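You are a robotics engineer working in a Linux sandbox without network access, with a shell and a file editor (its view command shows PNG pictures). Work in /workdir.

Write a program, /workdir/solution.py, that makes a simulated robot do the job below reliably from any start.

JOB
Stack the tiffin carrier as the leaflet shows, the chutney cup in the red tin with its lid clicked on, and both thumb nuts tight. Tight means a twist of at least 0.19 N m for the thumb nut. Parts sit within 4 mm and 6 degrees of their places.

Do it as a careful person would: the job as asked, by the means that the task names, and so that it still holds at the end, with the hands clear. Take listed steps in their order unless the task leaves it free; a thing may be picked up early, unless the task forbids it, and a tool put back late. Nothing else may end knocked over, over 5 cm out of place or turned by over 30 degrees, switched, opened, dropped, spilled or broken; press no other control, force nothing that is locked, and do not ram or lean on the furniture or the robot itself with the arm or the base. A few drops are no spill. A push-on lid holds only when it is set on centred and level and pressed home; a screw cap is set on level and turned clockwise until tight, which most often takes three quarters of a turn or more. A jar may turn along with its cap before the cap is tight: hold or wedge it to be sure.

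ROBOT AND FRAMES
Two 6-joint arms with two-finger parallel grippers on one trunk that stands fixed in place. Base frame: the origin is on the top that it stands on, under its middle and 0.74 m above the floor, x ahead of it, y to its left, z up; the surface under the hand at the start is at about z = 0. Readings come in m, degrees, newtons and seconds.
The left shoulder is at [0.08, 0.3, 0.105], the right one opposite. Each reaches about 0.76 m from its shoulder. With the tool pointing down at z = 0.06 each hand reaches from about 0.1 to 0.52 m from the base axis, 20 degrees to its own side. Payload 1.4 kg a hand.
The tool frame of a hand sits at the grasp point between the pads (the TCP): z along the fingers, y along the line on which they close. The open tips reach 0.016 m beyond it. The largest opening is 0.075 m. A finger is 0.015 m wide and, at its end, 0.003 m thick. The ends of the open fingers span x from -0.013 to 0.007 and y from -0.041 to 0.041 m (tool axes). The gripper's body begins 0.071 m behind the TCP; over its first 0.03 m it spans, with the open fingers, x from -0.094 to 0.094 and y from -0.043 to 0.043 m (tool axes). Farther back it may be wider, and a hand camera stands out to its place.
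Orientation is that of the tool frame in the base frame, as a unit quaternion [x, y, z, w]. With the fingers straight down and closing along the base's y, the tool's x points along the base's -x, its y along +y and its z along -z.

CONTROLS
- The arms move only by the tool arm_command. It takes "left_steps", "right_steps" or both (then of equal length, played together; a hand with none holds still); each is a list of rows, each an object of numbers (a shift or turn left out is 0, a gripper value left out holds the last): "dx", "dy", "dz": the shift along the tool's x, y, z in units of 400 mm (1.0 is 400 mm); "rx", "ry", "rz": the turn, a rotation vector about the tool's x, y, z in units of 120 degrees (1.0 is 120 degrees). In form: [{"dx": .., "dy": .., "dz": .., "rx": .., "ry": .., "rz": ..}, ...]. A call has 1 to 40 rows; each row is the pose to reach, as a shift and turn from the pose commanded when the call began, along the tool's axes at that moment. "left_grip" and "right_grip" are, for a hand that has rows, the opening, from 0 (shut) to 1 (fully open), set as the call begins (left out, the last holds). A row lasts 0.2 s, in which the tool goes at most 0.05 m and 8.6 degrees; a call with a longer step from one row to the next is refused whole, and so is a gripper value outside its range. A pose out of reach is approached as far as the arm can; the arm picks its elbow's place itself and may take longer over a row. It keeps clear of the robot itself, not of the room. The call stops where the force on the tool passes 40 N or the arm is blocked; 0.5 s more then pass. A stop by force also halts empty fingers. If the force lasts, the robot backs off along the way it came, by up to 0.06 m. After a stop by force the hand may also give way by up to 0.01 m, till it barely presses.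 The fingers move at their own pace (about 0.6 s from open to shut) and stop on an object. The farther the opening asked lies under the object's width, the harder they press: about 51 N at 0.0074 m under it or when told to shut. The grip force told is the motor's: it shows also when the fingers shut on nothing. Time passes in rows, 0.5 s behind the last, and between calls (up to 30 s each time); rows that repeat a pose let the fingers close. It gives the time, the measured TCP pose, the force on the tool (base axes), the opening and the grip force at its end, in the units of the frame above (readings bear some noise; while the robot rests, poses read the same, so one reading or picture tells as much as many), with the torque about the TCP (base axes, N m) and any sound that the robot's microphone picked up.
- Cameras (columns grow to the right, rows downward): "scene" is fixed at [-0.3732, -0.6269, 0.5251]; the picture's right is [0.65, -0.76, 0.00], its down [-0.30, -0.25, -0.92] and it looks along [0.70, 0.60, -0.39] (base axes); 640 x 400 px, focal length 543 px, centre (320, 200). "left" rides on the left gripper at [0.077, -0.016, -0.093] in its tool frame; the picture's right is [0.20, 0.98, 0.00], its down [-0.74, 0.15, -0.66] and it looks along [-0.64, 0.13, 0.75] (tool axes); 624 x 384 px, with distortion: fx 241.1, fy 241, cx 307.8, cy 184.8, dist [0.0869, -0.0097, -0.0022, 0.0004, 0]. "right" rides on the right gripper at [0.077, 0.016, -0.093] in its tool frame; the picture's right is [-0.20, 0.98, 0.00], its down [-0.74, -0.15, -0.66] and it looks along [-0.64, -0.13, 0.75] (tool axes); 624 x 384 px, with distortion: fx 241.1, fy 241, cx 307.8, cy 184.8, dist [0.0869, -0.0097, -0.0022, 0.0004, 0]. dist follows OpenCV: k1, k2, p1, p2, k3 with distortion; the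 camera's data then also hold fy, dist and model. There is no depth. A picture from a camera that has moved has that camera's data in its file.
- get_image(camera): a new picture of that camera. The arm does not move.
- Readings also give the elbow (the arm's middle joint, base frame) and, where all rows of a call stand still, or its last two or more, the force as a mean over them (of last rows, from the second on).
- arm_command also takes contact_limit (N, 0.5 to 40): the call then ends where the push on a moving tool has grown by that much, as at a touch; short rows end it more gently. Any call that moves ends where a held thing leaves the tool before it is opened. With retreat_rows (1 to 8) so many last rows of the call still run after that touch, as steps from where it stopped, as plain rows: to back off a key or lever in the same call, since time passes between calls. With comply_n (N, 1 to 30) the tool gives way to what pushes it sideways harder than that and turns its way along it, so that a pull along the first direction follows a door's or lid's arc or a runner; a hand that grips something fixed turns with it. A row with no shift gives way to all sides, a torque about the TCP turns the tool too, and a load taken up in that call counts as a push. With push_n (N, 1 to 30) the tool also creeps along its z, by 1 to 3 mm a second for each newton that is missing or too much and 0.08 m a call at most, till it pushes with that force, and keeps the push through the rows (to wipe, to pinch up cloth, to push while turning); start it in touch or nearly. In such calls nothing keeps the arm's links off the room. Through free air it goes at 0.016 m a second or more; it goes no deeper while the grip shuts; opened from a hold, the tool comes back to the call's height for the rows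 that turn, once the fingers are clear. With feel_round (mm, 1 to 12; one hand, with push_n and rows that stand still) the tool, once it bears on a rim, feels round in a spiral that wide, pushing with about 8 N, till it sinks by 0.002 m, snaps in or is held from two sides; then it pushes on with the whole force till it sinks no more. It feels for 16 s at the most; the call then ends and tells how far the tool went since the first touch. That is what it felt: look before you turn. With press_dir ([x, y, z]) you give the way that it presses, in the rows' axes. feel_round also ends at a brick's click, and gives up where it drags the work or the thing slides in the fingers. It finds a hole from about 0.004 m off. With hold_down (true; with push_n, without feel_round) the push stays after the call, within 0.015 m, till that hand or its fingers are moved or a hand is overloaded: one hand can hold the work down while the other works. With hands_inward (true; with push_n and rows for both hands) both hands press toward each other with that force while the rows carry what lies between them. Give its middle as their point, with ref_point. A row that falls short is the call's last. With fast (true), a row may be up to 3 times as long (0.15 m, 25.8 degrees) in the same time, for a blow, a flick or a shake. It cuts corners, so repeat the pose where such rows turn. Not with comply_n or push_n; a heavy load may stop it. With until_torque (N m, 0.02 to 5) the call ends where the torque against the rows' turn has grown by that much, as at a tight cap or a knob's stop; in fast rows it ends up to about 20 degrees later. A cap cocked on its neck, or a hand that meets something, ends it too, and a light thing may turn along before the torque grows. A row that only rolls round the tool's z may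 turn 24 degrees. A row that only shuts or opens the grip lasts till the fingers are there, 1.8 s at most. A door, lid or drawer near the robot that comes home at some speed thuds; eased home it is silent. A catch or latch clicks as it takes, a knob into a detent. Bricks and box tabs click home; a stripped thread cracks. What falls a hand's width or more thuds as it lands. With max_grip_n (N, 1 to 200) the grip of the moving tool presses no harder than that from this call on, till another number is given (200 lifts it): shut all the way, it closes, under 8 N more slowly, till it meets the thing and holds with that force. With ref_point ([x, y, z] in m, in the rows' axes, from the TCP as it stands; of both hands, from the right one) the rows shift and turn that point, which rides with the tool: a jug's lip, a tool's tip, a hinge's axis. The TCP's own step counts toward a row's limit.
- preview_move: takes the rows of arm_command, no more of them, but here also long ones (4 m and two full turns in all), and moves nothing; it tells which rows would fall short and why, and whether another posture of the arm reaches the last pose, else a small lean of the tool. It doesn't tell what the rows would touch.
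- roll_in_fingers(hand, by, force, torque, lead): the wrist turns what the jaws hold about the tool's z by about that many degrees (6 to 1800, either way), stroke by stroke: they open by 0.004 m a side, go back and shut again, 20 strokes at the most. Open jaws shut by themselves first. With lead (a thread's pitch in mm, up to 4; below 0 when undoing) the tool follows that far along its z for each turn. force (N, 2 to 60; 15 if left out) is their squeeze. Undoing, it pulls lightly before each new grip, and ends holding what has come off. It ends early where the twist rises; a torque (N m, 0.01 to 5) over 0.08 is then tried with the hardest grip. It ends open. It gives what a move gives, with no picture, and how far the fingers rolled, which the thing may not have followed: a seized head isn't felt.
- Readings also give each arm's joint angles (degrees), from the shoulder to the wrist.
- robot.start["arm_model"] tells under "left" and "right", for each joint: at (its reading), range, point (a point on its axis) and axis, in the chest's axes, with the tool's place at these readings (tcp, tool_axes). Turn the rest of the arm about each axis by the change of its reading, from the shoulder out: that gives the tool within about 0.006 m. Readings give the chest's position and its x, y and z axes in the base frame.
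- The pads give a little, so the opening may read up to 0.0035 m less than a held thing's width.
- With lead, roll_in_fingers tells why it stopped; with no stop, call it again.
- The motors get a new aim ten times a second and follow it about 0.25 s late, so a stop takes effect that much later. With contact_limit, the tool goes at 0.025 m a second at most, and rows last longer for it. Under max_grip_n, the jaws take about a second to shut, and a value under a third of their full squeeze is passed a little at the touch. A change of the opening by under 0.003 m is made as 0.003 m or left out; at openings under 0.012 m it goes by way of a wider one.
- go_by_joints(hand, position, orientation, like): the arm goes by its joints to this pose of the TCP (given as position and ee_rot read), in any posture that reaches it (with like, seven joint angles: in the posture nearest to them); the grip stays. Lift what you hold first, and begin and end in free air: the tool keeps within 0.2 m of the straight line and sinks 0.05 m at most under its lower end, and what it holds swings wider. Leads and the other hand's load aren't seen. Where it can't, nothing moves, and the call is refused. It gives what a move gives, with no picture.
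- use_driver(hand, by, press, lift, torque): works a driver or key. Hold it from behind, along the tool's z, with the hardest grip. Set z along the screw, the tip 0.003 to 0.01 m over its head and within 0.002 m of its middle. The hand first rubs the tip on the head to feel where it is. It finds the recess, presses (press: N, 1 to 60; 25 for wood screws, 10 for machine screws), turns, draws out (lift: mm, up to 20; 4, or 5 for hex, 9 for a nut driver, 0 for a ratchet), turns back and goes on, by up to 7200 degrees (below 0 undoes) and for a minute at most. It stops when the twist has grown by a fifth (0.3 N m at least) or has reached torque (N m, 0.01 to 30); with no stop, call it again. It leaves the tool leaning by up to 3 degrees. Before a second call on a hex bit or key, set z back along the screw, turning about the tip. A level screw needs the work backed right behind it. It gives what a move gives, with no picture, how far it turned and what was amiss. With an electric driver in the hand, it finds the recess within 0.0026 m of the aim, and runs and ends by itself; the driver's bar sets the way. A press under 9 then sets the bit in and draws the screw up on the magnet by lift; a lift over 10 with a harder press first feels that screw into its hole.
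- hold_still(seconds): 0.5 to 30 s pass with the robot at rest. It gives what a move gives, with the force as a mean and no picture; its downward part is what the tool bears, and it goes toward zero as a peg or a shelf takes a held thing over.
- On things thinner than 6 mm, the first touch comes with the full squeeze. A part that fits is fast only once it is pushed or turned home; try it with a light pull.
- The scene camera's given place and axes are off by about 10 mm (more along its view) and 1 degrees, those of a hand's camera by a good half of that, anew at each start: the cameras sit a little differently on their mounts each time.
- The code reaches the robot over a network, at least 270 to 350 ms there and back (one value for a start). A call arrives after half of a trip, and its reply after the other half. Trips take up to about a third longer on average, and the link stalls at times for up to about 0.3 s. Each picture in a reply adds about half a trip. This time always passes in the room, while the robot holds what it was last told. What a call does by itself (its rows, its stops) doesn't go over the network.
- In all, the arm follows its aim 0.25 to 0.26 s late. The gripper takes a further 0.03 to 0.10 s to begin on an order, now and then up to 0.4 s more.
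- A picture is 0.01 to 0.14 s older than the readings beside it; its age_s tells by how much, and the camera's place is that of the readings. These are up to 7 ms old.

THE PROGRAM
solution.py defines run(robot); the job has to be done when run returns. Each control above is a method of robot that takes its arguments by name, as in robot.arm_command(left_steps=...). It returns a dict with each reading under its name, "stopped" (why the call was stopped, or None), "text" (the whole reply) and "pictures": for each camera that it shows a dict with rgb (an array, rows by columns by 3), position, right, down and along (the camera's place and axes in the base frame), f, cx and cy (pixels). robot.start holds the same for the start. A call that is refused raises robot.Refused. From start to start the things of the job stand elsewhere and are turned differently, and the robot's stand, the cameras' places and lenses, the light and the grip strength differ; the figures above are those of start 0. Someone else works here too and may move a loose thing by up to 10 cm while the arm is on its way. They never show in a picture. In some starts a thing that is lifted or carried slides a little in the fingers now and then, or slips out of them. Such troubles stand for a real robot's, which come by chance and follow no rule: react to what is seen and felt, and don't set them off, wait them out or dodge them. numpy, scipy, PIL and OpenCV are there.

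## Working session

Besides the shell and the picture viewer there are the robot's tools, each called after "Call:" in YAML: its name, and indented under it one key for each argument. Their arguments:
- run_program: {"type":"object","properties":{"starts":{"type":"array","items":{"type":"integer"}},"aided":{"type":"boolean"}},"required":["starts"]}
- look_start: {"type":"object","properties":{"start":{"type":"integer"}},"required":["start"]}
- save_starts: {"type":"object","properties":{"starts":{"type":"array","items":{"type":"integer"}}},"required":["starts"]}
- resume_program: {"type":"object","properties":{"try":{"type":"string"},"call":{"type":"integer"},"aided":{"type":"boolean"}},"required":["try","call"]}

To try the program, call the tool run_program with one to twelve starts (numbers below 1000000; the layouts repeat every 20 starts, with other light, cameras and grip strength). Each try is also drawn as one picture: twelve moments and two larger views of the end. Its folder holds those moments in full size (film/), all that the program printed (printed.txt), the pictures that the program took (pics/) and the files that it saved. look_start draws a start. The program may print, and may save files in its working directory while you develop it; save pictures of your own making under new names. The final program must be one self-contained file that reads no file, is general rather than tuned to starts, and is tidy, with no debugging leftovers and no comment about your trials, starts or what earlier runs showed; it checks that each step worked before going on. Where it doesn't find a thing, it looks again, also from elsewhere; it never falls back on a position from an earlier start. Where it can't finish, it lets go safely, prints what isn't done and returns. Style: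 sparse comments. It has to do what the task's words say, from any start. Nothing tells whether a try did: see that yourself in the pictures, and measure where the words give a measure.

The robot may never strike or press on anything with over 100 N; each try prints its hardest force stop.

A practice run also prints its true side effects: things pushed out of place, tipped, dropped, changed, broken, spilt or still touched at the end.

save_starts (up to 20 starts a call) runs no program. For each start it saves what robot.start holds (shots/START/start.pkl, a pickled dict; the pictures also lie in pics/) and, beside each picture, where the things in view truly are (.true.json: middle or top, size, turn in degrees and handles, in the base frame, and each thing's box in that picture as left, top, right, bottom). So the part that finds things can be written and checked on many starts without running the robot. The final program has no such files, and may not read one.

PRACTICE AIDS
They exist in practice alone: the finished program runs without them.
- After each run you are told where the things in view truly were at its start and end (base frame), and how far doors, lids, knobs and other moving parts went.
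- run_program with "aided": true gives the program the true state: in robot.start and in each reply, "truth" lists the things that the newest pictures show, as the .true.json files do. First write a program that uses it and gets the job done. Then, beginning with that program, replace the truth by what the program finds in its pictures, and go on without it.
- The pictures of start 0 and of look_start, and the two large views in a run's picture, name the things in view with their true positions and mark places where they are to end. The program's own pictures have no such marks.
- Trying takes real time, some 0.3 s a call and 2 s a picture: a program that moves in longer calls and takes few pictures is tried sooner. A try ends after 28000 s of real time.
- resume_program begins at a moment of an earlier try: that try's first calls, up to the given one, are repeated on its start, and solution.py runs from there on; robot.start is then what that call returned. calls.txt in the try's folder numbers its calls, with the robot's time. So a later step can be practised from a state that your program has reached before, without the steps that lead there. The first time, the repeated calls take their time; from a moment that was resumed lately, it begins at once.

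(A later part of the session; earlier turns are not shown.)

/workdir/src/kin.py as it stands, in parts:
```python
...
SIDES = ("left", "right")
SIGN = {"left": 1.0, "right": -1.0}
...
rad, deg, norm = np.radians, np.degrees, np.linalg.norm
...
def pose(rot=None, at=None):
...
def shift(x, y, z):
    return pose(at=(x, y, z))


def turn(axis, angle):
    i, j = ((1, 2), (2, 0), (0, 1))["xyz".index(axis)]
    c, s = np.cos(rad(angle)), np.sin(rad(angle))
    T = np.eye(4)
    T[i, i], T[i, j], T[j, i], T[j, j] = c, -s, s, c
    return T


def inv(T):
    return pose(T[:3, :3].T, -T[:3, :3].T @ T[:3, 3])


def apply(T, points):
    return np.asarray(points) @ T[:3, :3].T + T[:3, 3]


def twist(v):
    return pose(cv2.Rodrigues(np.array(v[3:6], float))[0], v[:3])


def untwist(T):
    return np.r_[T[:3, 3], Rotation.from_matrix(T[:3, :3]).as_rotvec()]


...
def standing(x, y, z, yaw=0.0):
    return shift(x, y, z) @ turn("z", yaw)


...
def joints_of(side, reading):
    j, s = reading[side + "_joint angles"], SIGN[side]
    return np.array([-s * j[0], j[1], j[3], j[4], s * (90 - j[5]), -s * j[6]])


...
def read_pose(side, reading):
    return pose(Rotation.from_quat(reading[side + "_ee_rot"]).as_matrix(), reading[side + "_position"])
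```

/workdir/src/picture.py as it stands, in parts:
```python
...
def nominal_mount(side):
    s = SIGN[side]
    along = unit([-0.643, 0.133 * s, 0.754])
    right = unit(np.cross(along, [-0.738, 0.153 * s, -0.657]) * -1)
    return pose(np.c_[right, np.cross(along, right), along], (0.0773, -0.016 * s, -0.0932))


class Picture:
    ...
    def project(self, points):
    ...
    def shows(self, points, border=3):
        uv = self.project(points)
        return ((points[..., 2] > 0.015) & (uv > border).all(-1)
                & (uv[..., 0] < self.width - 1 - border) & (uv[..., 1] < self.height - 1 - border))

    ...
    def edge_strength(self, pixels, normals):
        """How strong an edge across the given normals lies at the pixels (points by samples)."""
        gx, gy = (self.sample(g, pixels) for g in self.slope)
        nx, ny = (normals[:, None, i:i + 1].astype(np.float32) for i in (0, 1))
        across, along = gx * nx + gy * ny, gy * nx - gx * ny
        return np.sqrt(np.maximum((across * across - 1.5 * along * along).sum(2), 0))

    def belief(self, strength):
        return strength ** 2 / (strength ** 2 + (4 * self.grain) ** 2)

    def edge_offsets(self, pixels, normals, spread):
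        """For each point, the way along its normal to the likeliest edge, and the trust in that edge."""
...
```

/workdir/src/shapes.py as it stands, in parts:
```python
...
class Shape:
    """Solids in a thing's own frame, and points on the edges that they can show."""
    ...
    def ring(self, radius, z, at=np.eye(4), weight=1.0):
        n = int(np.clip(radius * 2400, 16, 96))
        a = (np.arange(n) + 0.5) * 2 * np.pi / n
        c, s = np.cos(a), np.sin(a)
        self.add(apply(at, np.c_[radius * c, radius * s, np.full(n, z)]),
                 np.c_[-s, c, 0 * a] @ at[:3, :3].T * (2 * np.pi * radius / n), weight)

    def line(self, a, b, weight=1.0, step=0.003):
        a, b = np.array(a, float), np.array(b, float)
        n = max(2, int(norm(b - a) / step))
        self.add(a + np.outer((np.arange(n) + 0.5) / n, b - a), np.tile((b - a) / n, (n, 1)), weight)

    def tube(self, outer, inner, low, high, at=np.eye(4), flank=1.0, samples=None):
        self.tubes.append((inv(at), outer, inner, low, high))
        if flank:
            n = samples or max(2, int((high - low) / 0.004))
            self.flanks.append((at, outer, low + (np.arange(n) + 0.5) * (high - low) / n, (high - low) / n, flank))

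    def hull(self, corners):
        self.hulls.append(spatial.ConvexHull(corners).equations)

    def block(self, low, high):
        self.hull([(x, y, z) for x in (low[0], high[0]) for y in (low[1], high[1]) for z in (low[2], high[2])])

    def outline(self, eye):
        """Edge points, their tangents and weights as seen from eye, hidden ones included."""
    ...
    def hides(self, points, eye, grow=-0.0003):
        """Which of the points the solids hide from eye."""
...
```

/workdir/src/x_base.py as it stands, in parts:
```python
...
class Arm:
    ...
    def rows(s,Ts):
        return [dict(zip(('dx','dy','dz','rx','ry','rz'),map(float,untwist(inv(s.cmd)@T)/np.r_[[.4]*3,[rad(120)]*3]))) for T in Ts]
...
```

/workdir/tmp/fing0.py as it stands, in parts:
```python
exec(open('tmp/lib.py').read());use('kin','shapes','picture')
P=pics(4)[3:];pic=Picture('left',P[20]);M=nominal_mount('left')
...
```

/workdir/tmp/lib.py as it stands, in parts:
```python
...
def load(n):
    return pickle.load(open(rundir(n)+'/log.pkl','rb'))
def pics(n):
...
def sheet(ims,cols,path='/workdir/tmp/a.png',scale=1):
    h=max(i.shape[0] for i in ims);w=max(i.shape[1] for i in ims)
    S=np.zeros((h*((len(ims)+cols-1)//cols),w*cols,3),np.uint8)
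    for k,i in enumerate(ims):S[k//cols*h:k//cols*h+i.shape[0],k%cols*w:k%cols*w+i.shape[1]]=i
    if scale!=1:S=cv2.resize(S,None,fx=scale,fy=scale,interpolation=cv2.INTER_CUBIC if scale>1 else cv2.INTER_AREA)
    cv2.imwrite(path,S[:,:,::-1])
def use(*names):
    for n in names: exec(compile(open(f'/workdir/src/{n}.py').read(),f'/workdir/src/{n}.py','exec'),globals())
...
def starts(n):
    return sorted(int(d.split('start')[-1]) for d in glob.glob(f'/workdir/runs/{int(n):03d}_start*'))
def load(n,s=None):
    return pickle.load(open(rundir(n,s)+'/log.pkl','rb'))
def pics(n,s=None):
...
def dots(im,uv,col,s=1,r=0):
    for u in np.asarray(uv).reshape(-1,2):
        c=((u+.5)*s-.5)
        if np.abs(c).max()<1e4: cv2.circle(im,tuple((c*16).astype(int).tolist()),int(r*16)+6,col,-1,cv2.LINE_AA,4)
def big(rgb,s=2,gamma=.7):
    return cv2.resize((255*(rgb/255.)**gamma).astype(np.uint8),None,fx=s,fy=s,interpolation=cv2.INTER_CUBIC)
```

```bash
cd /workdir; cat > tmp/fing1.py <<'E'
exec(open('tmp/lib.py').read());use('kin','shapes','picture')
V=dict(At=(.002,.0012,.016),Ak=(.002,.006,-.009),Ac=(.004,.023,-.052),Ab=(.003,.023,-.059),Ai=(.003,.004,-.059),Al=(-.05,.023,-.059),Ap=(-.001,0,.0155),Aq=(-.008,0,.011),Ar=(-.045,.001,-.043),
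       Bt=(.002,.0012,.016),Bk=(.002,.0065,-.009),Bc=(.004,.021,-.046),Bb=(.003,.022,-.066),Bp=(-.001,0,.0155),Bq=(-.008,0,.011),Br=(-.045,.001,-.043),Bs=(.002,-.03,-.061),Bu=(.002,-.012,-.061))
names=list(V);X0=np.array([V[n] for n in names]);X=X0.copy()
E=[('At','Ak',10,0),('Ak','Ac',20,0),('Ac','Ab',6,0),('Ab','Ai',10,0),('Ab','Al',8,0),('Ap','Aq',3,1),('Aq','Ar',20,1),('At','Ap',1,1),('Bt','Bp',1,1),
   ('Bt','Bk',10,0),('Bk','Bc',20,0),('Bc','Bb',10,0),('Bp','Bq',3,1),('Bq','Br',20,1),('Bs','Bu',8,1)]
Wm=[];Tm=[];SG=[];OP=[]
for a,b,n,op in E:
    for t in (np.arange(n)+.5)/n:
        w=np.zeros(len(names));w[names.index(a)]=1-t;w[names.index(b)]=t;Wm.append(w)
        w=np.zeros(len(names));w[names.index(a)]=-1;w[names.index(b)]=1;Tm.append(w/n);SG.append(1 if a[0]=='A' else -1);OP.append(op)
Wm,Tm,SG,OP=map(np.array,(Wm,Tm,SG,OP))
def pts(X,side,op):
    m=np.c_[np.ones(len(SG)),SG*-SIGN[side],np.ones(len(SG))]
    return (Wm@X+[0,op/2,0])*m,(Tm@X)*m,m
G=[]
for s in starts(5):
    P=pics(5,s)
    for h in SIDES:
        G.append(dict(s=s,h=h,M=nominal_mount(h),P=[(Picture(h,p),p['reading'][h+'_opening']) for p in P if p['cam']==h]))
def geom(pic,M,p,t):
    c=apply(inv(M),p);uv=pic.project(c);d=pic.project(c+t@M[:3,:3]*.1)-uv;d/=norm(d,axis=1)[:,None]
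    return c,uv,np.c_[-d[:,1],d[:,0]]
for g in G:
    c0=np.zeros(3)
    for st,n,sig in ((.003,6,5),(.0012,3,2)):
        grid=np.stack(np.meshgrid(*[np.arange(-n,n+1)*st]*3),-1).reshape(-1,3)+c0
        sc=0
        for pic,op in g['P'][:4]:
            p,t,_=pts(X,g['h'],op);k=(OP==0)|(op>.06);c,uv,nn=geom(pic,g['M'],p[k],t[k])
            old=pic.slope;pic.slope=[cv2.GaussianBlur(x,(0,0),sig)*sig for x in old]
            sc=sc+np.minimum(pic.edge_strength(pic.project(c[:,None]-grid[None]),nn),25).sum(0);pic.slope=old
        c0=grid[sc.argmax()]
    g['M']=g['M']@shift(*c0)
for it,sp in enumerate([4,3,3,2,2,1.5,1.5,1.2,1,1,1,1]):
    N=X.size+6*len(G);H=np.zeros((N,N));b=np.zeros(N);rs=[]
    for gi,g in enumerate(G):
        for pic,op in g['P']:
            p,t,m=pts(X,g['h'],op);c,uv,nn=geom(pic,g['M'],p,t);k=pic.shows(c)&((OP==0)|(op>.06))
            c,uv,nn=c[k],uv[k],nn[k];r,w=pic.edge_offsets(uv,nn,sp)
            Jc=np.stack([((pic.project(c+e*1e-5)-uv)*nn).sum(1)/1e-5 for e in np.eye(3)],1)
            Jm=-np.c_[Jc,np.cross(c,Jc)];Jx=(Wm[k][:,:,None]*((Jc@g['M'][:3,:3].T)*m[k])[:,None,:]).reshape(len(c),-1)
            J=np.c_[Jx,Jm];ix=np.r_[np.arange(X.size),X.size+6*gi+np.arange(6)];w=w/4
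            H[np.ix_(ix,ix)]+=J.T@(J*w[:,None]);b[ix]+=J.T@(w*r);rs+=[np.c_[r,w]]
        ix=X.size+6*gi+np.arange(6);pw=1/np.r_[[.005]*3,[rad(.6)]*3]**2
        H[ix,ix]+=pw;b[ix]-=pw*untwist(inv(nominal_mount(g['h']))@g['M'])
    pw=np.full(X.shape,1/(.0005 if it<1 else .005)**2);pw[[names.index('At'),names.index('Bt')],2]=1e9
    ix=np.arange(X.size);H[ix,ix]+=pw.ravel();b[ix]-=(pw*(X-X0)).ravel()
    for a,c in (('At','Bt'),('Ak','Bk'),('Aq','Bq'),('Ap','Bp')):
        for d in range(3):
            j=np.zeros(N);j[names.index(a)*3+d]=1;j[names.index(c)*3+d]=-1;H+=np.outer(j,j)*1e8;b-=j*1e8*(X[names.index(a),d]-X[names.index(c),d])
    d=np.linalg.solve(H,b);X=X+d[:X.size].reshape(-1,3)
    for gi,g in enumerate(G):g['M']=g['M']@twist(d[X.size+6*gi:][:6])
    rs=np.concatenate(rs);print(sp,np.sqrt((rs[:,0]**2*rs[:,1]).sum()/rs[:,1].sum()),rs[:,1].mean()*4)
for n,x in zip(names,X):print(n,(x*1000).round(1))
D=np.array([untwist(inv(nominal_mount(g['h']))@g['M'])*np.r_[[1000]*3,[57.3]*3] for g in G]);print(D.mean(0),D.std(0));print(D.round(1)[:10])
pickle.dump((dict(zip(names,X)),{(g['s'],g['h']):g['M'] for g in G}),open('tmp/fing.pkl','wb'))
ims=[]
for g,i in ((G[2],3),(G[3],2),(G[7],1),(G[8],4)):
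    pic,op=g['P'][i];im=big(pic.rgb,2,.5);dots(im,pic.project(apply(inv(g['M']),pts(X,g['h'],op)[0])),(255,0,0),2);ims.append(im[240:,120:1130])
sheet(ims,2,scale=.9)
E
time python3 tmp/fing1.py
```

```text
4 2.2052811348879615 0.7568388841749226
3 0.9440785771844371 0.8771519381466111
3 0.8273248830251615 0.8829056216031846
2 0.6914964323900245 0.8578871917030796
2 0.677284228208298 0.8652978793967777
1.5 0.5863120525984147 0.8421343745728751
1.5 0.5645232009481667 0.8476992663855067
1.2 0.5032067320599399 0.8207796004723347
1 0.44642331030386967 0.7977606761905784
1 0.43378000601071787 0.8012269561669423
1 0.4285431835367112 0.8041363982516821
1 0.42543614853493994 0.8065455618202462
At [ 5.9  1.  16. ]
Ak [  6.4   6.2 -15. ]
Ac [  6.4  23.2 -55.8]
Ab [  6.4  23.3 -63.4]
Ai [  5.2   3.7 -62.4]
Al [-50.   24.5 -62.9]
Ap [ 3.3 -0.5 13. ]
Aq [-6.8 -1.1  9.9]
Ar [-49.7   1.3 -39. ]
Bt [ 5.9  1.  16. ]
Bk [  6.4   6.2 -15. ]
Bc [  5.9  21.8 -50.6]
Bb [  4.6  23.3 -66. ]
Bp [ 3.3 -0.5 13. ]
Bq [-6.8 -1.   9.9]
Br [-51.3   2.2 -36.9]
Bs [  5.1 -30.1 -64.8]
Bu [  6.  -12.1 -64.9]
[ 0.1177  0.6633  1.5022  0.0047 -0.0187  0.1627] [3.2667 3.1139 6.7248 0.275  0.3915 0.3148]
[[ -0.8  -0.2  -6.5  -0.2  -0.5   0. ]
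 [  0.3  -2.8  -2.6   0.7   0.3   0.3]
 [  2.5   2.2  -5.7   0.   -0.7  -0.5]
 [ -1.4  -1.8   8.6  -0.   -0.    0.3]
 [ -1.9   4.  -10.2  -0.7  -0.3   0.1]
 [ -1.5   2.5  -1.9   0.2   0.1  -0.2]
 [ -3.4   7.1  -7.2   0.1   0.5   0.4]
 [ -5.5  -4.7  15.6  -0.    0.3  -0.3]
 [  0.7   0.4   6.3  -0.1  -0.2   0.3]
 [  6.8  -4.9   5.    0.   -0.    0.9]]
real	0m9.785s
user	0m8.156s
sys	0m2.019s
```

View /workdir/tmp/a.png

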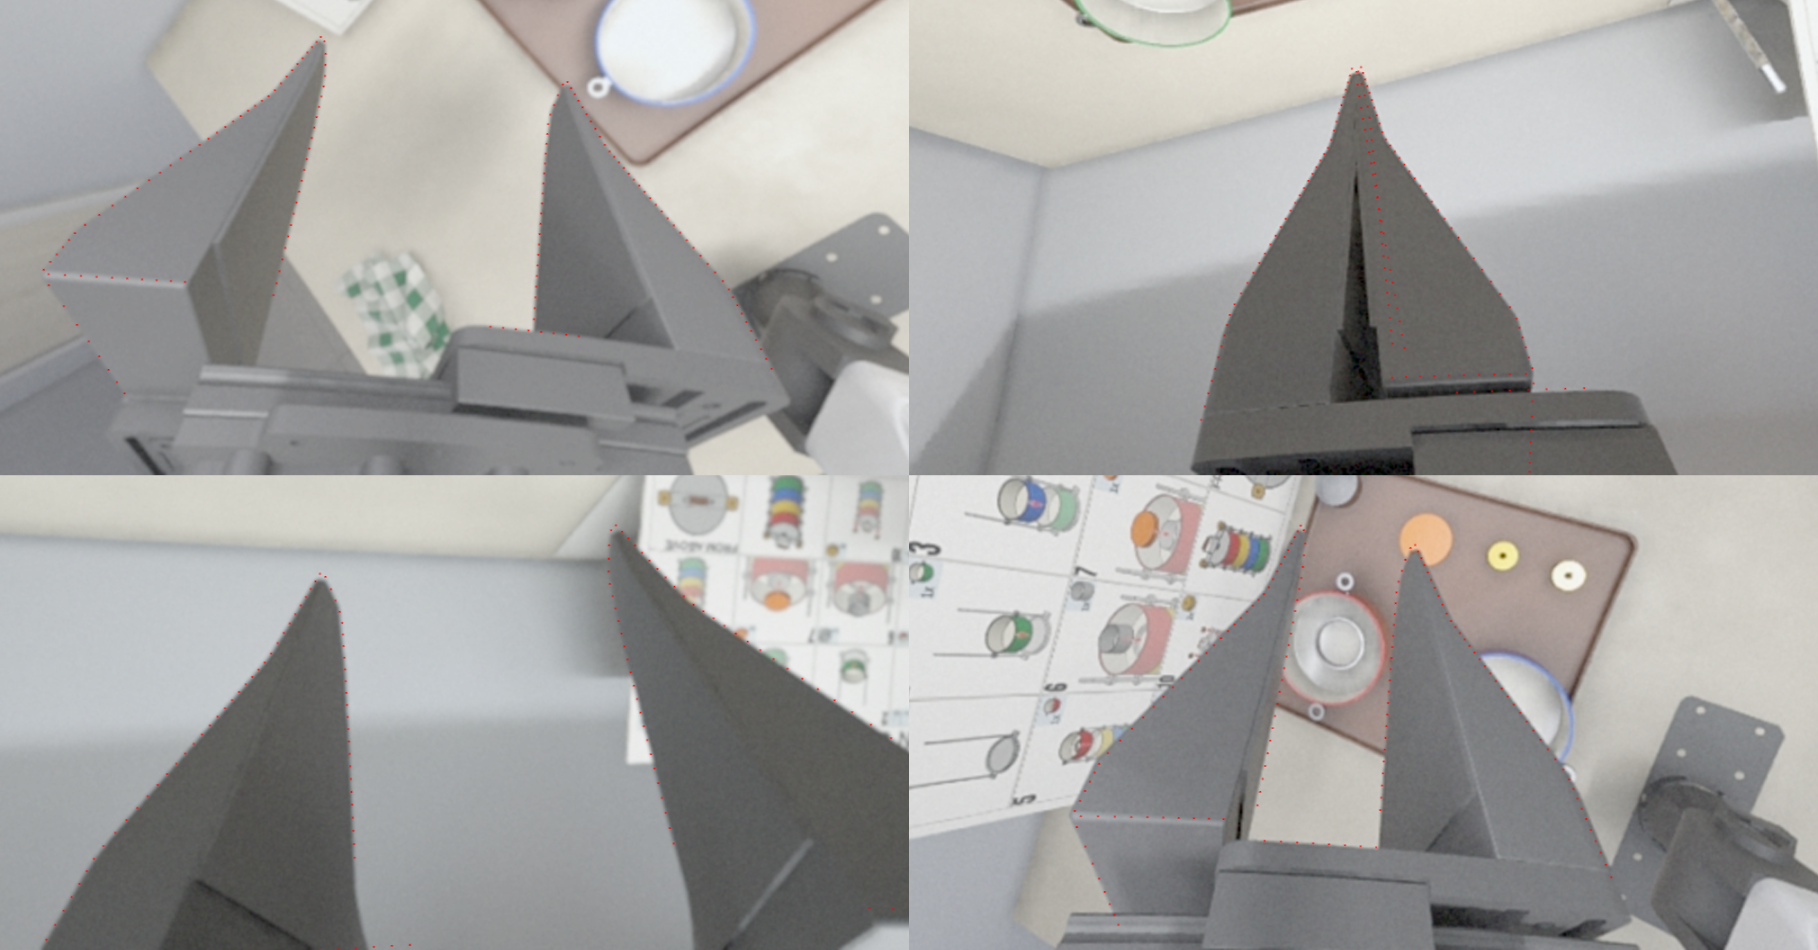

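```bash
cd /workdir; cat > tmp/parts0.py <<'E'
D0=dict(rod=.066,t_out=.055,t_in=.0525,t_wall=.054,t_foot=.005,t_floor=.003,t_floor_r=.052,eye_o=.0085,eye_i=.005,eye_lo=.029,eye_hi=.035,
  seat_o=.027,seat_i=.0235,seat_h=.009,
  l_r=.055,l_lo=.004,l_hi=.007,k_r=.009,k_hi=.021,s_o=.0085,s_i=.0045,s_lo=.004,s_hi=.025,
  f_o=.058,f_i=.055,f_hi=.010,f_floor=.004,f_tab=.077,f_tabw=.011,f_tabh=.004,r_r=.003,r_top=.213,r_thr=.189,
  h_l=.078,h_w=.011,h_t=.003,h_hole=.004,h_gr=.006,h_gz=.035,h_gl=.018,h_post=.026,h_pr=.003,
  c_r=.022,c_i=.021,c_h=.024,c_b=.022,p_r=.0255,p_h=.010,p_t=.025,n_r=.013,n_h=.014,n_i=.0033,n_t=.012)
def make(name,d):
    g=type('D',(),d);S=Shape();E=[shift(s*g.rod,0,0) for s in(-1,1)]
    if 'tin' in name.split():
        S.tube(g.t_wall,g.t_in,g.t_foot,.048,samples=10);S.tube(g.t_out,g.t_in,.046,.048,flank=0);S.tube(g.t_in,0,0,g.t_floor,flank=0)
        S.ring(g.t_in,.048);S.ring(g.t_out,.048);S.ring(g.t_wall,g.t_foot,weight=.3);S.ring(g.t_floor_r,g.t_floor,weight=.3)
        for e in E:
            S.tube(g.eye_o,g.eye_i,g.eye_lo,g.eye_hi,e,samples=2);S.ring(g.eye_o,g.eye_hi,e);S.ring(g.eye_i,g.eye_hi,e);S.ring(g.eye_o,g.eye_lo,e,.5);S.ring(g.eye_i,g.eye_lo,e,.5)
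        if 'red' in name:
            S.tube(g.seat_o,g.seat_i,0,g.seat_h,flank=0);S.ring(g.seat_o,g.seat_h);S.ring(g.seat_i,g.seat_h)
    elif name=='tiffin lid':
        S.tube(g.l_r,0,g.l_lo,g.l_hi,flank=0);S.ring(g.l_r,g.l_hi);S.ring(g.l_r,g.l_lo,weight=.3);S.tube(g.k_r,0,g.l_hi,g.k_hi,samples=4);S.ring(g.k_r,g.k_hi);S.ring(g.k_r,g.l_hi)
        for e in E:
            S.tube(g.s_o,g.s_i,g.s_lo,g.s_hi,e,.5,5);S.ring(g.s_o,g.s_hi,e);S.ring(g.s_i,g.s_hi,e);S.ring(g.s_o,g.s_lo,e,.3)
    elif name=='tiffin frame':
        S.tube(g.f_o,g.f_i,0,g.f_hi,samples=2);S.ring(g.f_o,g.f_hi);S.ring(g.f_i,g.f_hi);S.ring(g.f_o,0,weight=.5);S.ring(g.f_i,g.f_floor,weight=.3)
        for s,e in zip((-1,1),E):
            S.tube(g.r_r,0,g.f_tabh,g.r_top,e,samples=50);S.ring(g.r_r*.8,g.r_top,e);S.ring(g.r_r,g.r_thr,e)
            c=[(s*.059,-g.f_tabw,g.f_tabh),(s*g.f_tab,-g.f_tabw,g.f_tabh),(s*g.f_tab,g.f_tabw,g.f_tabh),(s*.059,g.f_tabw,g.f_tabh)]
            for a,b in zip(c,c[1:]):S.line(a,b,step=.0033)
    elif name=='tiffin handle':
        S.block((-g.h_l,-g.h_w,0),(g.h_l,g.h_w,g.h_t));c=[(a*g.h_l,b*g.h_w,g.h_t) for a,b in((1,1),(1,-1),(-1,-1),(-1,1),(1,1))]
        for a,b in zip(c,c[1:]):S.line(a,b,step=.0031)
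        at=shift(0,0,g.h_gz)@turn('y',90);S.tube(g.h_gr,0,-g.h_gl,g.h_gl,at,samples=10)
        for s,e in zip((-1,1),E):
            S.ring(g.h_hole,g.h_t,e);S.ring(g.h_gr,s*g.h_gl,at);S.tube(g.h_pr,0,g.h_t,g.h_gz-.005,shift(s*g.h_post,0,0),samples=6)
    elif name=='chutney cup':
        S.tube(g.c_r,g.c_i,0,g.c_h,samples=6);S.ring(g.c_r,g.c_h);S.ring(g.c_b,0,weight=.5)
    elif name=='chutney cup lid':
        S.tube(g.p_r,0,0,g.p_h,samples=3);S.ring(g.p_t,g.p_h);S.ring(g.p_r,0)
    elif name=='thumb nut':
        S.tube(g.n_r,0,0,g.n_h,samples=4);S.ring(g.n_t,g.n_h);S.ring(g.n_r,0);S.ring(g.n_i,g.n_h)
    else: return None
    return S
def gripper(side,op):
    S=Shape()
    for s in(-1,1):
        f=lambda L:[(x,s*(y+op/2),z) for x,y,z in L]
        mid=[(.0065,0,-.015),(.0065,.0062,-.015),(-.029,0,-.015),(-.029,.0062,-.015)]
        S.hull(f([(.0065,0,.015),(.0065,.0015,.015),(-.007,0,.011),(-.007,.0015,.011)]+mid))
        S.hull(f(mid+[(.0065,.003,-.066),(.0065,.0235,-.052),(.0065,.0235,-.066),(-.075,.003,-.066),(-.075,.0235,-.066)]))
    S.block((-.094,-.05,-.1),(.0065,.05,-.064))
    return S
def seen(pic,S,C,blockers=()):
    eye=inv(C)[:3,3];P,T,W=S.outline(eye);c=apply(C,P);k=pic.shows(c)
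    if k.any():k[k]=~S.hides(P[k],eye)
    for B,Cb in blockers:
        if k.any():k[k]=~B.hides(apply(inv(Cb),c[k]),inv(Cb)[:3,3],.0012)
    c=c[k];uv=pic.project(c);d=pic.project(c+T[k]@C[:3,:3].T)-uv;ln=norm(d,axis=1)+1e-9
    return k,c,uv,np.c_[-d[:,1],d[:,0]]/ln[:,None],W[k]*np.minimum(ln/4,1)
def truth_pose(t):
    z=t['foot_top_z'][0];return standing(t['centre'][0],t['centre'][1],z,t['yaw'])
def all_truth(P):
    th={}
    for p in P:
        T=p['truth'];T=T['things'] if isinstance(T,dict) else T
        for t in T or []:
            if t['name'] in ('tiffin frame','tiffin lid','tiffin handle','chutney cup','chutney cup lid','thumb nut') or 'tiffin tin' in t['name']:
                if not any(n==t['name'] and norm(np.array(c)-t['centre'])<.02 for n,c in th):th[(t['name'],tuple(t['centre']))]=t
    return list(th.values())
E
cat > tmp/cal0.py <<'E'
exec(open('tmp/lib.py').read());use('kin','shapes','picture');exec(open('tmp/parts0.py').read())
V,MM=pickle.load(open('tmp/fing.pkl','rb'))
for h,d in (('left',[-.002,.003,-.006]),('right',[0,0,0])):MM[2,h]=None
exec(open('tmp/fing1.py').read().split('G=[]')[0].split("'picture')")[1]);X=np.array(list(pickle.load(open('tmp/fing.pkl','rb'))[0].values()))
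def geom(pic,M,p,t):
    c=apply(inv(M),p);uv=pic.project(c);d=pic.project(c+t@M[:3,:3]*.1)-uv;d/=norm(d,axis=1)[:,None]
    return c,uv,np.c_[-d[:,1],d[:,0]]
def jac(pic,c,uv,nn):
    Jc=np.stack([((pic.project(c+e*1e-5)-uv)*nn).sum(1)/1e-5 for e in np.eye(3)],1);return Jc,-np.c_[Jc,np.cross(c,Jc)]
def fit_mount(h,P):
    M=nominal_mount(h);c0=np.zeros(3)
    for st,n,sig in ((.003,6,5),(.0012,3,2)):
        grid=np.stack(np.meshgrid(*[np.arange(-n,n+1)*st]*3),-1).reshape(-1,3)+c0;sc=0
        for pic,op in P[:4]:
            p,t,_=pts(X,h,op);k=(OP==0)|(op>.06);c,uv,nn=geom(pic,M,p[k],t[k])
            old=pic.slope;pic.slope=[cv2.GaussianBlur(x,(0,0),sig)*sig for x in old]
            sc=sc+np.minimum(pic.edge_strength(pic.project(c[:,None]-grid[None]),nn),25).sum(0);pic.slope=old
        c0=grid[sc.argmax()]
    M=M@shift(*c0)
    for sp in (3,2,1.5,1,1):
        pw=1/np.r_[[.005]*3,[rad(.4)]*3]**2;H=np.diag(pw);b=-pw*untwist(inv(nominal_mount(h))@M)
        for pic,op in P:
            p,t,_=pts(X,h,op);c,uv,nn=geom(pic,M,p,t);k=pic.shows(c)&((OP==0)|(op>.06));c,uv,nn=c[k],uv[k],nn[k]
            r,w=pic.edge_offsets(uv,nn,sp);J=jac(pic,c,uv,nn)[1];H+=J.T@(J*w[:,None])/4;b+=J.T@(w*r)/4
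        M=M@twist(np.linalg.solve(H,b))
    return M
def collect(runs,D=D0):
  out=[]
  for n,s in runs:
    P=pics(n,s);th=all_truth(P);P=[p for p in P if p['cam']!='scene']
    if n==4:P=P[:21]
    for p in P:p['pic']=Picture(p['cam'],p)
    M={h:fit_mount(h,[(p['pic'],p['reading'][h+'_opening']) for p in P if p['cam']==h]) for h in SIDES}
    obs=[(t['name'],make(t['name'],D),truth_pose(t)) for t in th]
    for p in P:
        h=p['cam'];pic=p['pic'];T0=read_pose(h,p['reading'])@M[h];Gs=(gripper(h,p['reading'][h+'_opening']),inv(M[h]))
        def look(T):
            return [seen(pic,S,inv(T)@O,[Gs]+[(S2,inv(T)@O2) for n2,S2,O2 in obs if O2 is not O and 'tin' in n2.split() and norm(O2[:3,3]-O[:3,3])<.2]) for n,S,O in obs]
        L=look(T0);c,uv,nn,w=[np.concatenate([l[i] for l in L]) for i in (1,2,3,4)]
        if len(c)<60:continue
        c,nn,w=c[::2],nn[::2],w[::2]
        grid=np.array([(a,b,r) for a in np.arange(-7,7.1,.6) for b in np.arange(-7,7.1,.6) for r in (-4,-2,0,2,4)])
        Rs=Rotation.from_rotvec(rad(grid)).as_matrix();old=pic.slope;pic.slope=[cv2.GaussianBlur(x,(0,0),1.5)*1.5 for x in old]
        sc=(pic.belief(pic.edge_strength(pic.project(np.einsum('ni,kij->nkj',c,Rs)),nn)*.5)*w[:,None]).sum(0);pic.slope=old
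        T=T0@pose(Rs[sc.argmax()])
        for sp in (5,4,3,3,2,2,1.5,1.2,1,1):
            if sp in(5,3,1.5):L=look(T);Pw=apply(T,np.concatenate([l[1] for l in L]));nn,w0=[np.concatenate([l[i] for l in L]) for i in (3,4)]
            c=apply(inv(T),Pw);uv=pic.project(c);r,w=pic.edge_offsets(uv,nn,sp);J=jac(pic,c,uv,nn)[1];ww=w*w0/4
            pw=1/np.r_[[.015]*3,[rad(4)]*3]**2;H=np.diag(pw)+J.T@(J*ww[:,None]);T=T@twist(np.linalg.solve(H,J.T@(ww*r)-pw*untwist(inv(T0)@T)))
        out.append(dict(run=n,s=s,h=h,call=p['call'],T=T,T0=T0,M=M[h],q=joints_of(h,p['reading']),H=H,score=(w*w0).sum()/w0.sum(),n=w0.sum(),obs=[(n,O) for n,S,O in obs],reading=p['reading'],data={k:p[k] for k in('rgb','f','fy','cx','cy','dist')},note=p['note']))
  return out
if __name__=='__main__':
    out=collect([(4,2)]+[(5,s) for s in starts(5)])
    pickle.dump(out,open('tmp/cal0.pkl','wb'))
    for o in out[:36]:print(o['s'],o['h'],o['call'],round(o['score'],2),int(o['n']),(untwist(inv(o['T0']@inv(o['M']))@o['T']@inv(o['M']))*np.r_[[1000]*3,[57.3]*3]).round(1))
E
time python3 tmp/cal0.py
```

```text
Traceback (most recent call last):
  File "/workdir/tmp/cal0.py", line 4, in <module>
    exec(open('tmp/fing1.py').read().split('G=[]')[0].split("'picture')")[1]);X=np.array(list(pickle.load(open('tmp/fing.pkl','rb'))[0].values()))
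    ~~~~^^^^^^^^^^^^^^^^^^^^^^^^^^^^^^^^^^^^^^^^^^^^^^^^^^^^^^^^^^^^^^^^^^^^^
  File "<string>", line 7, in <module>
NameError: name 'S' is not defined

real	0m0.313s
user	0m0.473s
sys	0m0.040s
```

```bash
cd /workdir; sed -i "s/split('G=\[\]')/split('\\\\nG=[]')/" tmp/cal0.py; time python3 tmp/cal0.py; cat > tmp/show0.py <<'E'
__name__='x';exec(open('tmp/cal0.py').read())
out=pickle.load(open(sys.argv[1],'rb'));D=pickle.load(open('tmp/dims.pkl','rb')) if len(sys.argv)>3 else D0
ims=[]
for i in eval(sys.argv[2]):
    o=out[i];pic=Picture(o['h'],o['data']);im=big(pic.rgb[:230],2.5)
    for n,O in o['obs']:dots(im,seen(pic,make(n,D),inv(o['T'])@O,[(gripper(o['h'],.075),inv(o['M']))])[2],(255,0,255),2.5)
    ims.append(im)
sheet(ims,1)
E
python3 tmp/show0.py tmp/cal0.pkl [3,4,14]
```

```text
2 right 0 0.63 397 [ 0.4  0.8  1.3  0.2 -4.9 -0.9]
2 left 0 0.59 611 [ 1.6 -0.9 -0.5  1.6  3.4  0.6]
2 right 3 0.56 309 [ 1.6  1.3 -0.2 -2.9 -3.8 -0.1]
2 right 5 0.59 864 [-2.1  3.  -5.9  2.7 -4.1 -4.4]
2 right 7 0.59 319 [-3.9 -7.6  2.5 -2.4 -5.6 -0.9]
2 right 9 0.61 310 [-2.2 -0.1 -9.5 -3.2 -4.6  2.2]
2 right 11 0.66 497 [ 4.7  1.8 -2.6 -4.4 -2.6 -0.7]
2 right 14 0.63 732 [-12.1   7.8 -13.8   2.3  -5.    0.1]
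2 right 16 0.6 701 [  5.6  21.1 -17.7  -4.1  -3.2   0.8]
2 right 21 0.52 472 [-16.2  -0.4  -9.7   3.   -4.5   0.8]
2 right 25 0.48 74 [ 6.8 11.4 -9.6 -3.4 -3.6 -1.4]
2 right 29 0.53 462 [-18.  -10.7  -8.6   4.7  -1.5   0.1]
2 right 31 0.52 605 [-15.1 -20.5  -6.2   4.1   0.2  -1.1]
2 left 35 0.62 682 [ 8.8 -2.2 -0.5 -3.   1.6 -0.5]
2 left 38 0.55 410 [5.  2.3 6.3 0.5 2.8 2.5]
2 left 42 0.59 545 [ 1.7  0.9  2.2 -3.5  0.8  0.6]
2 left 44 0.54 492 [ 1.2  4.6  8.7 -2.9  1.8  2.9]
2 left 46 0.59 532 [ 1.9  5.7 10.1 -3.5  1.2  3. ]
2 left 49 0.58 59 [  8.9 -12.1  16.1  -1.    6.4   4.8]
2 left 52 0.53 621 [ 4.6  9.9  9.  -1.6  4.6  1.5]
2 left 54 0.54 507 [4.4 6.3 7.4 0.1 2.7 3.3]
0 right 0 0.58 512 [ 0.9 -1.   1.  -1.6  5.4  0.6]
0 left 0 0.66 515 [ 2.4 -1.  -0.6 -0.8  3.6 -0.6]
0 left 3 0.67 481 [ 7.8 -0.2  5.1 -0.7  4.1 -0.8]
0 right 4 0.38 1078 [ 10.  -11.3   5.8  -1.1   5.1   0.8]
0 left 6 0.64 1030 [ 7.8  5.8  4.3 -1.3  4.3 -0.8]
0 right 7 0.42 516 [ 5.3 -1.5  8.1 -1.8  5.9  0.9]
0 left 10 0.7 558 [-0.8  4.3 13.8 -3.8 -0.8 -3.6]
0 right 11 0.27 600 [-7.9 -2.7  6.   3.6  0.6  3.5]
0 left 13 0.71 425 [-6.4 -0.6  7.6 -3.2 -1.3 -3.4]
0 right 14 0.22 592 [-1.2 -3.1 14.2  5.3  0.9  3.8]
0 left 18 0.7 351 [ 0.6 -6.   8.4  2.8  0.2  1.1]
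0 right 19 0.33 558 [10.5 12.8 17.5 -3.3 -2.4 -2.1]
0 left 21 0.63 707 [ 9.8 -6.8 10.9  3.1 -0.3  1.3]
0 right 22 0.44 360 [-5.6 -0.1 13.9 -5.  -2.  -2.7]
1 right 0 0.57 587 [ 1.4  1.9 -1.4 -1.8  1.9  5. ]
real	0m57.156s
user	0m54.298s
sys	0m5.067s
```

View /workdir/tmp/a.png

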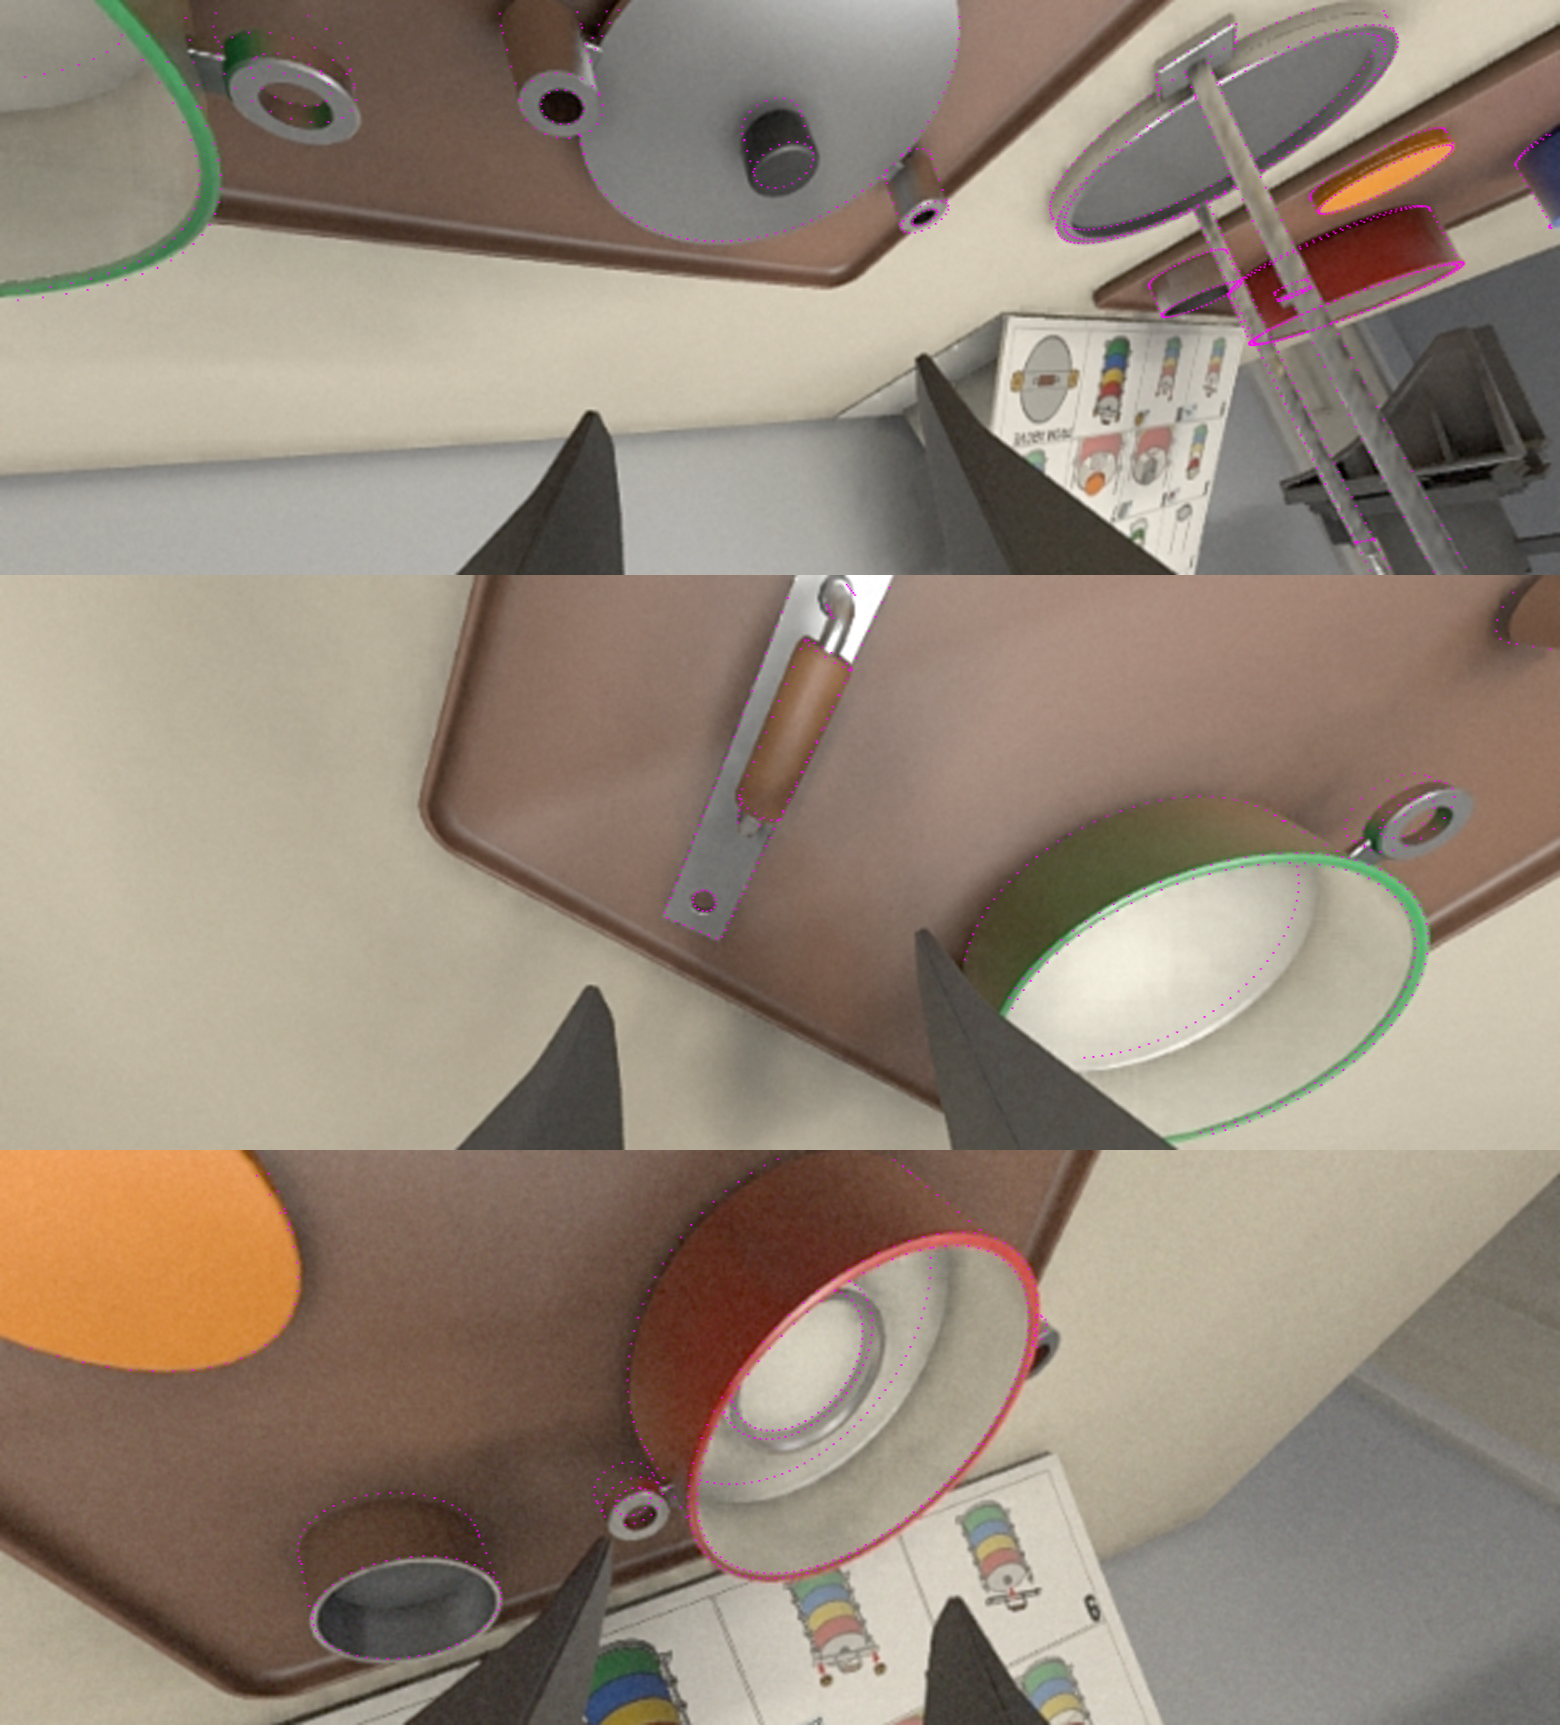

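```bash
cd /workdir; cat > tmp/cal1.py <<'E'
__name__='x';exec(open('tmp/cal0.py').read())
import os
src=sys.argv[1];out=pickle.load(open(src,'rb'))
D=dict(D0)
if os.path.exists('tmp/dims.pkl'):D.update(pickle.load(open('tmp/dims.pkl','rb')))
else:D.update(eye_lo=.0335,eye_hi=.0395,t_floor=.007,seat_h=.012,k_hi=.023,f_hi=.008,f_tabh=.003)
for a in sys.argv[3:]:k,v=a.split('=');D[k]=float(v)
Dp=dict(D);keys=list(D);use_=[o for o in out if o['score']>.45 and not(o['s']==0 and o['h']=='right')]
objs={}
for o in use_:
    for j,(n,O) in enumerate(o['obs']):objs.setdefault((o['run'],o['s'],j),[O.copy(),O.copy(),len(objs)])
NK=len(keys);N=NK+3*len(objs)
for it,sp in enumerate(eval(sys.argv[2])):
    names={n for o in use_ for n,O in o['obs']};SH={n:make(n,D) for n in names};PS={n:[] for n in names};e0=np.array([.1,.2,.3])
    for n in names:
        for i,k in enumerate(keys):
            S=make(n,dict(D,**{k:D[k]+1e-7}))
            if S.outline(e0)[0].shape==SH[n].outline(e0)[0].shape and np.abs(S.outline(e0)[0]-SH[n].outline(e0)[0]).max()>1e-9:PS[n].append((i,S))
    H=np.zeros((N,N));b=np.zeros(N);back=[];tot=np.zeros(3)
    for o in use_:
        pic=Picture(o['h'],o['data']);T=o['T'];Gs=(gripper(o['h'],o['reading'][o['h']+'_opening']),inv(o['M']));rows=[]
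        obs=[(n,objs[o['run'],o['s'],j]) for j,(n,O) in enumerate(o['obs'])]
        for n,ob in obs:
            O=ob[0];C=inv(T)@O
            if not -.1<C[2,3] or norm(C[:3,3])>.42:continue
            k,c,uv,nn,w0=seen(pic,SH[n],C,[Gs]+[(SH[n2],inv(T)@o2[0]) for n2,o2 in obs if o2 is not ob and 'tin' in n2.split() and norm(o2[0][:3,3]-O[:3,3])<.2])
            if k.sum()<10:continue
            r,w=pic.edge_offsets(uv,nn,sp);Jc,Jt=jac(pic,c,uv,nn);Jo=Jc@C[:3,:3];eye=inv(C)[:3,3];P=SH[n].outline(eye)[0][k]
            J=np.zeros((len(c),N+6));J[:,N:]=Jt;J[:,NK+3*ob[2]:][:,:3]=np.c_[Jo[:,:2],np.cross(P,Jo)[:,2]]
            for i,S in PS[n]:J[:,i]=((S.outline(eye)[0][k]-P)/1e-7*Jo).sum(1)
            rows.append((J,r,w*w0/4*min(1,(.2/norm(C[:3,3]))**2)));tot+=[(w*w0*r*r).sum(),(w*w0).sum(),w0.sum()]
        if not rows:continue
        J,r,w=[np.concatenate(x) for x in zip(*rows)];ix=np.nonzero(np.abs(J[:,:N]).sum(0))[0];A,B=J[:,ix],J[:,N:]
        pw=1/np.r_[[.015]*3,[rad(4)]*3]**2;Hc=np.diag(pw)+B.T@(B*w[:,None]);bc=B.T@(w*r)-pw*untwist(inv(o['T0'])@T);Hac=A.T@(B*w[:,None]);Hi=np.linalg.inv(Hc)
        H[np.ix_(ix,ix)]+=A.T@(A*w[:,None])-Hac@Hi@Hac.T;b[ix]+=A.T@(w*r)-Hac@Hi@bc;back.append((o,ix,Hi,bc,Hac));o['H']=Hc
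    for i,k in enumerate(keys):pw=1/.002**2;H[i,i]+=pw;b[i]-=pw*(D[k]-Dp[k])
    for O,O0,j in objs.values():
        ix=NK+3*j+np.arange(3);pw=1/np.array([.0003,.0003,rad(.3)])**2;H[ix,ix]+=pw;b[ix]-=pw*untwist(inv(O0)@O)[[0,1,5]]
    d=np.linalg.solve(H,b)
    for i,k in enumerate(keys):D[k]+=d[i]
    for ob in objs.values():x=d[NK+3*ob[2]:][:3];ob[0]=ob[0]@twist([x[0],x[1],0,0,0,x[2]])
    for o,ix,Hi,bc,Hac in back:o['T']=o['T']@twist(Hi@(bc-Hac.T@d[ix]))
    print(sp,np.sqrt(tot[0]/tot[1]),tot[1]/tot[2])
for o in use_:o['obs']=[(n,objs[o['run'],o['s'],j][0]) for j,(n,O) in enumerate(o['obs'])]
sd=np.sqrt(np.diag(np.linalg.inv(H)));print(' '.join(f'{k}={D[k]*1000:.1f}({sd[i]*1000:.1f})' for i,k in enumerate(keys)))
pickle.dump(D,open('tmp/dims.pkl','wb'));pickle.dump(out,open('tmp/cal1.pkl','wb'))
E
rm -f tmp/dims.pkl; time python3 tmp/cal1.py tmp/cal0.pkl [2.5,2,2,1.5,1.5,1.2,1,1,1,1]; python3 tmp/show0.py tmp/cal1.pkl [3,13,17] 1
```

```text
2.5 1.112822322656502 0.786711556527221
2 0.9088728598369781 0.7846058818472302
2 0.8854851066308829 0.7907076334932155
1.5 0.7732979148290745 0.7470065759841155
1.5 0.7537279668886492 0.7519164547220424
1.2 0.6757012653331846 0.7093848518041337
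1 0.6002051851579333 0.6697851018931791
1 0.581328502611042 0.6755131175536833
1 0.5728421439203359 0.6746785371867042
1 0.5645360669704057 0.6772034051655431
rod=66.1(0.1) t_out=55.1(0.1) t_in=52.7(0.1) t_wall=54.3(0.1) t_foot=4.9(0.3) t_floor=7.0(2.0) t_floor_r=52.0(2.0) eye_o=8.4(0.1) eye_i=4.5(0.1) eye_lo=35.4(0.3) eye_hi=40.6(0.1) seat_o=27.3(0.1) seat_i=23.1(0.1) seat_h=14.6(0.2) l_r=55.3(0.1) l_lo=8.5(0.4) l_hi=8.6(0.3) k_r=10.5(0.1) k_hi=23.4(0.3) s_o=8.4(0.1) s_i=4.2(0.1) s_lo=5.8(0.9) s_hi=25.1(0.3) f_o=57.0(0.2) f_i=56.8(0.2) f_hi=8.3(0.3) f_floor=2.1(0.6) f_tab=78.0(0.4) f_tabw=11.4(0.4) f_tabh=4.0(0.5) r_r=2.9(0.1) r_top=213.2(0.6) r_thr=189.3(1.0) h_l=78.1(0.5) h_w=10.8(0.1) h_t=4.2(0.6) h_hole=4.1(0.3) h_gr=6.7(0.2) h_gz=34.0(0.7) h_gl=18.8(0.3) h_post=26.5(0.5) h_pr=2.0(0.3) c_r=21.8(0.1) c_i=21.0(2.0) c_h=23.8(0.2) c_b=21.3(0.3) p_r=25.1(0.1) p_h=9.7(0.2) p_t=25.3(0.1) n_r=12.6(0.2) n_h=14.5(0.2) n_i=3.0(0.2) n_t=12.6(0.1)
real	0m34.955s
user	0m50.585s
sys	0m2.379s
```

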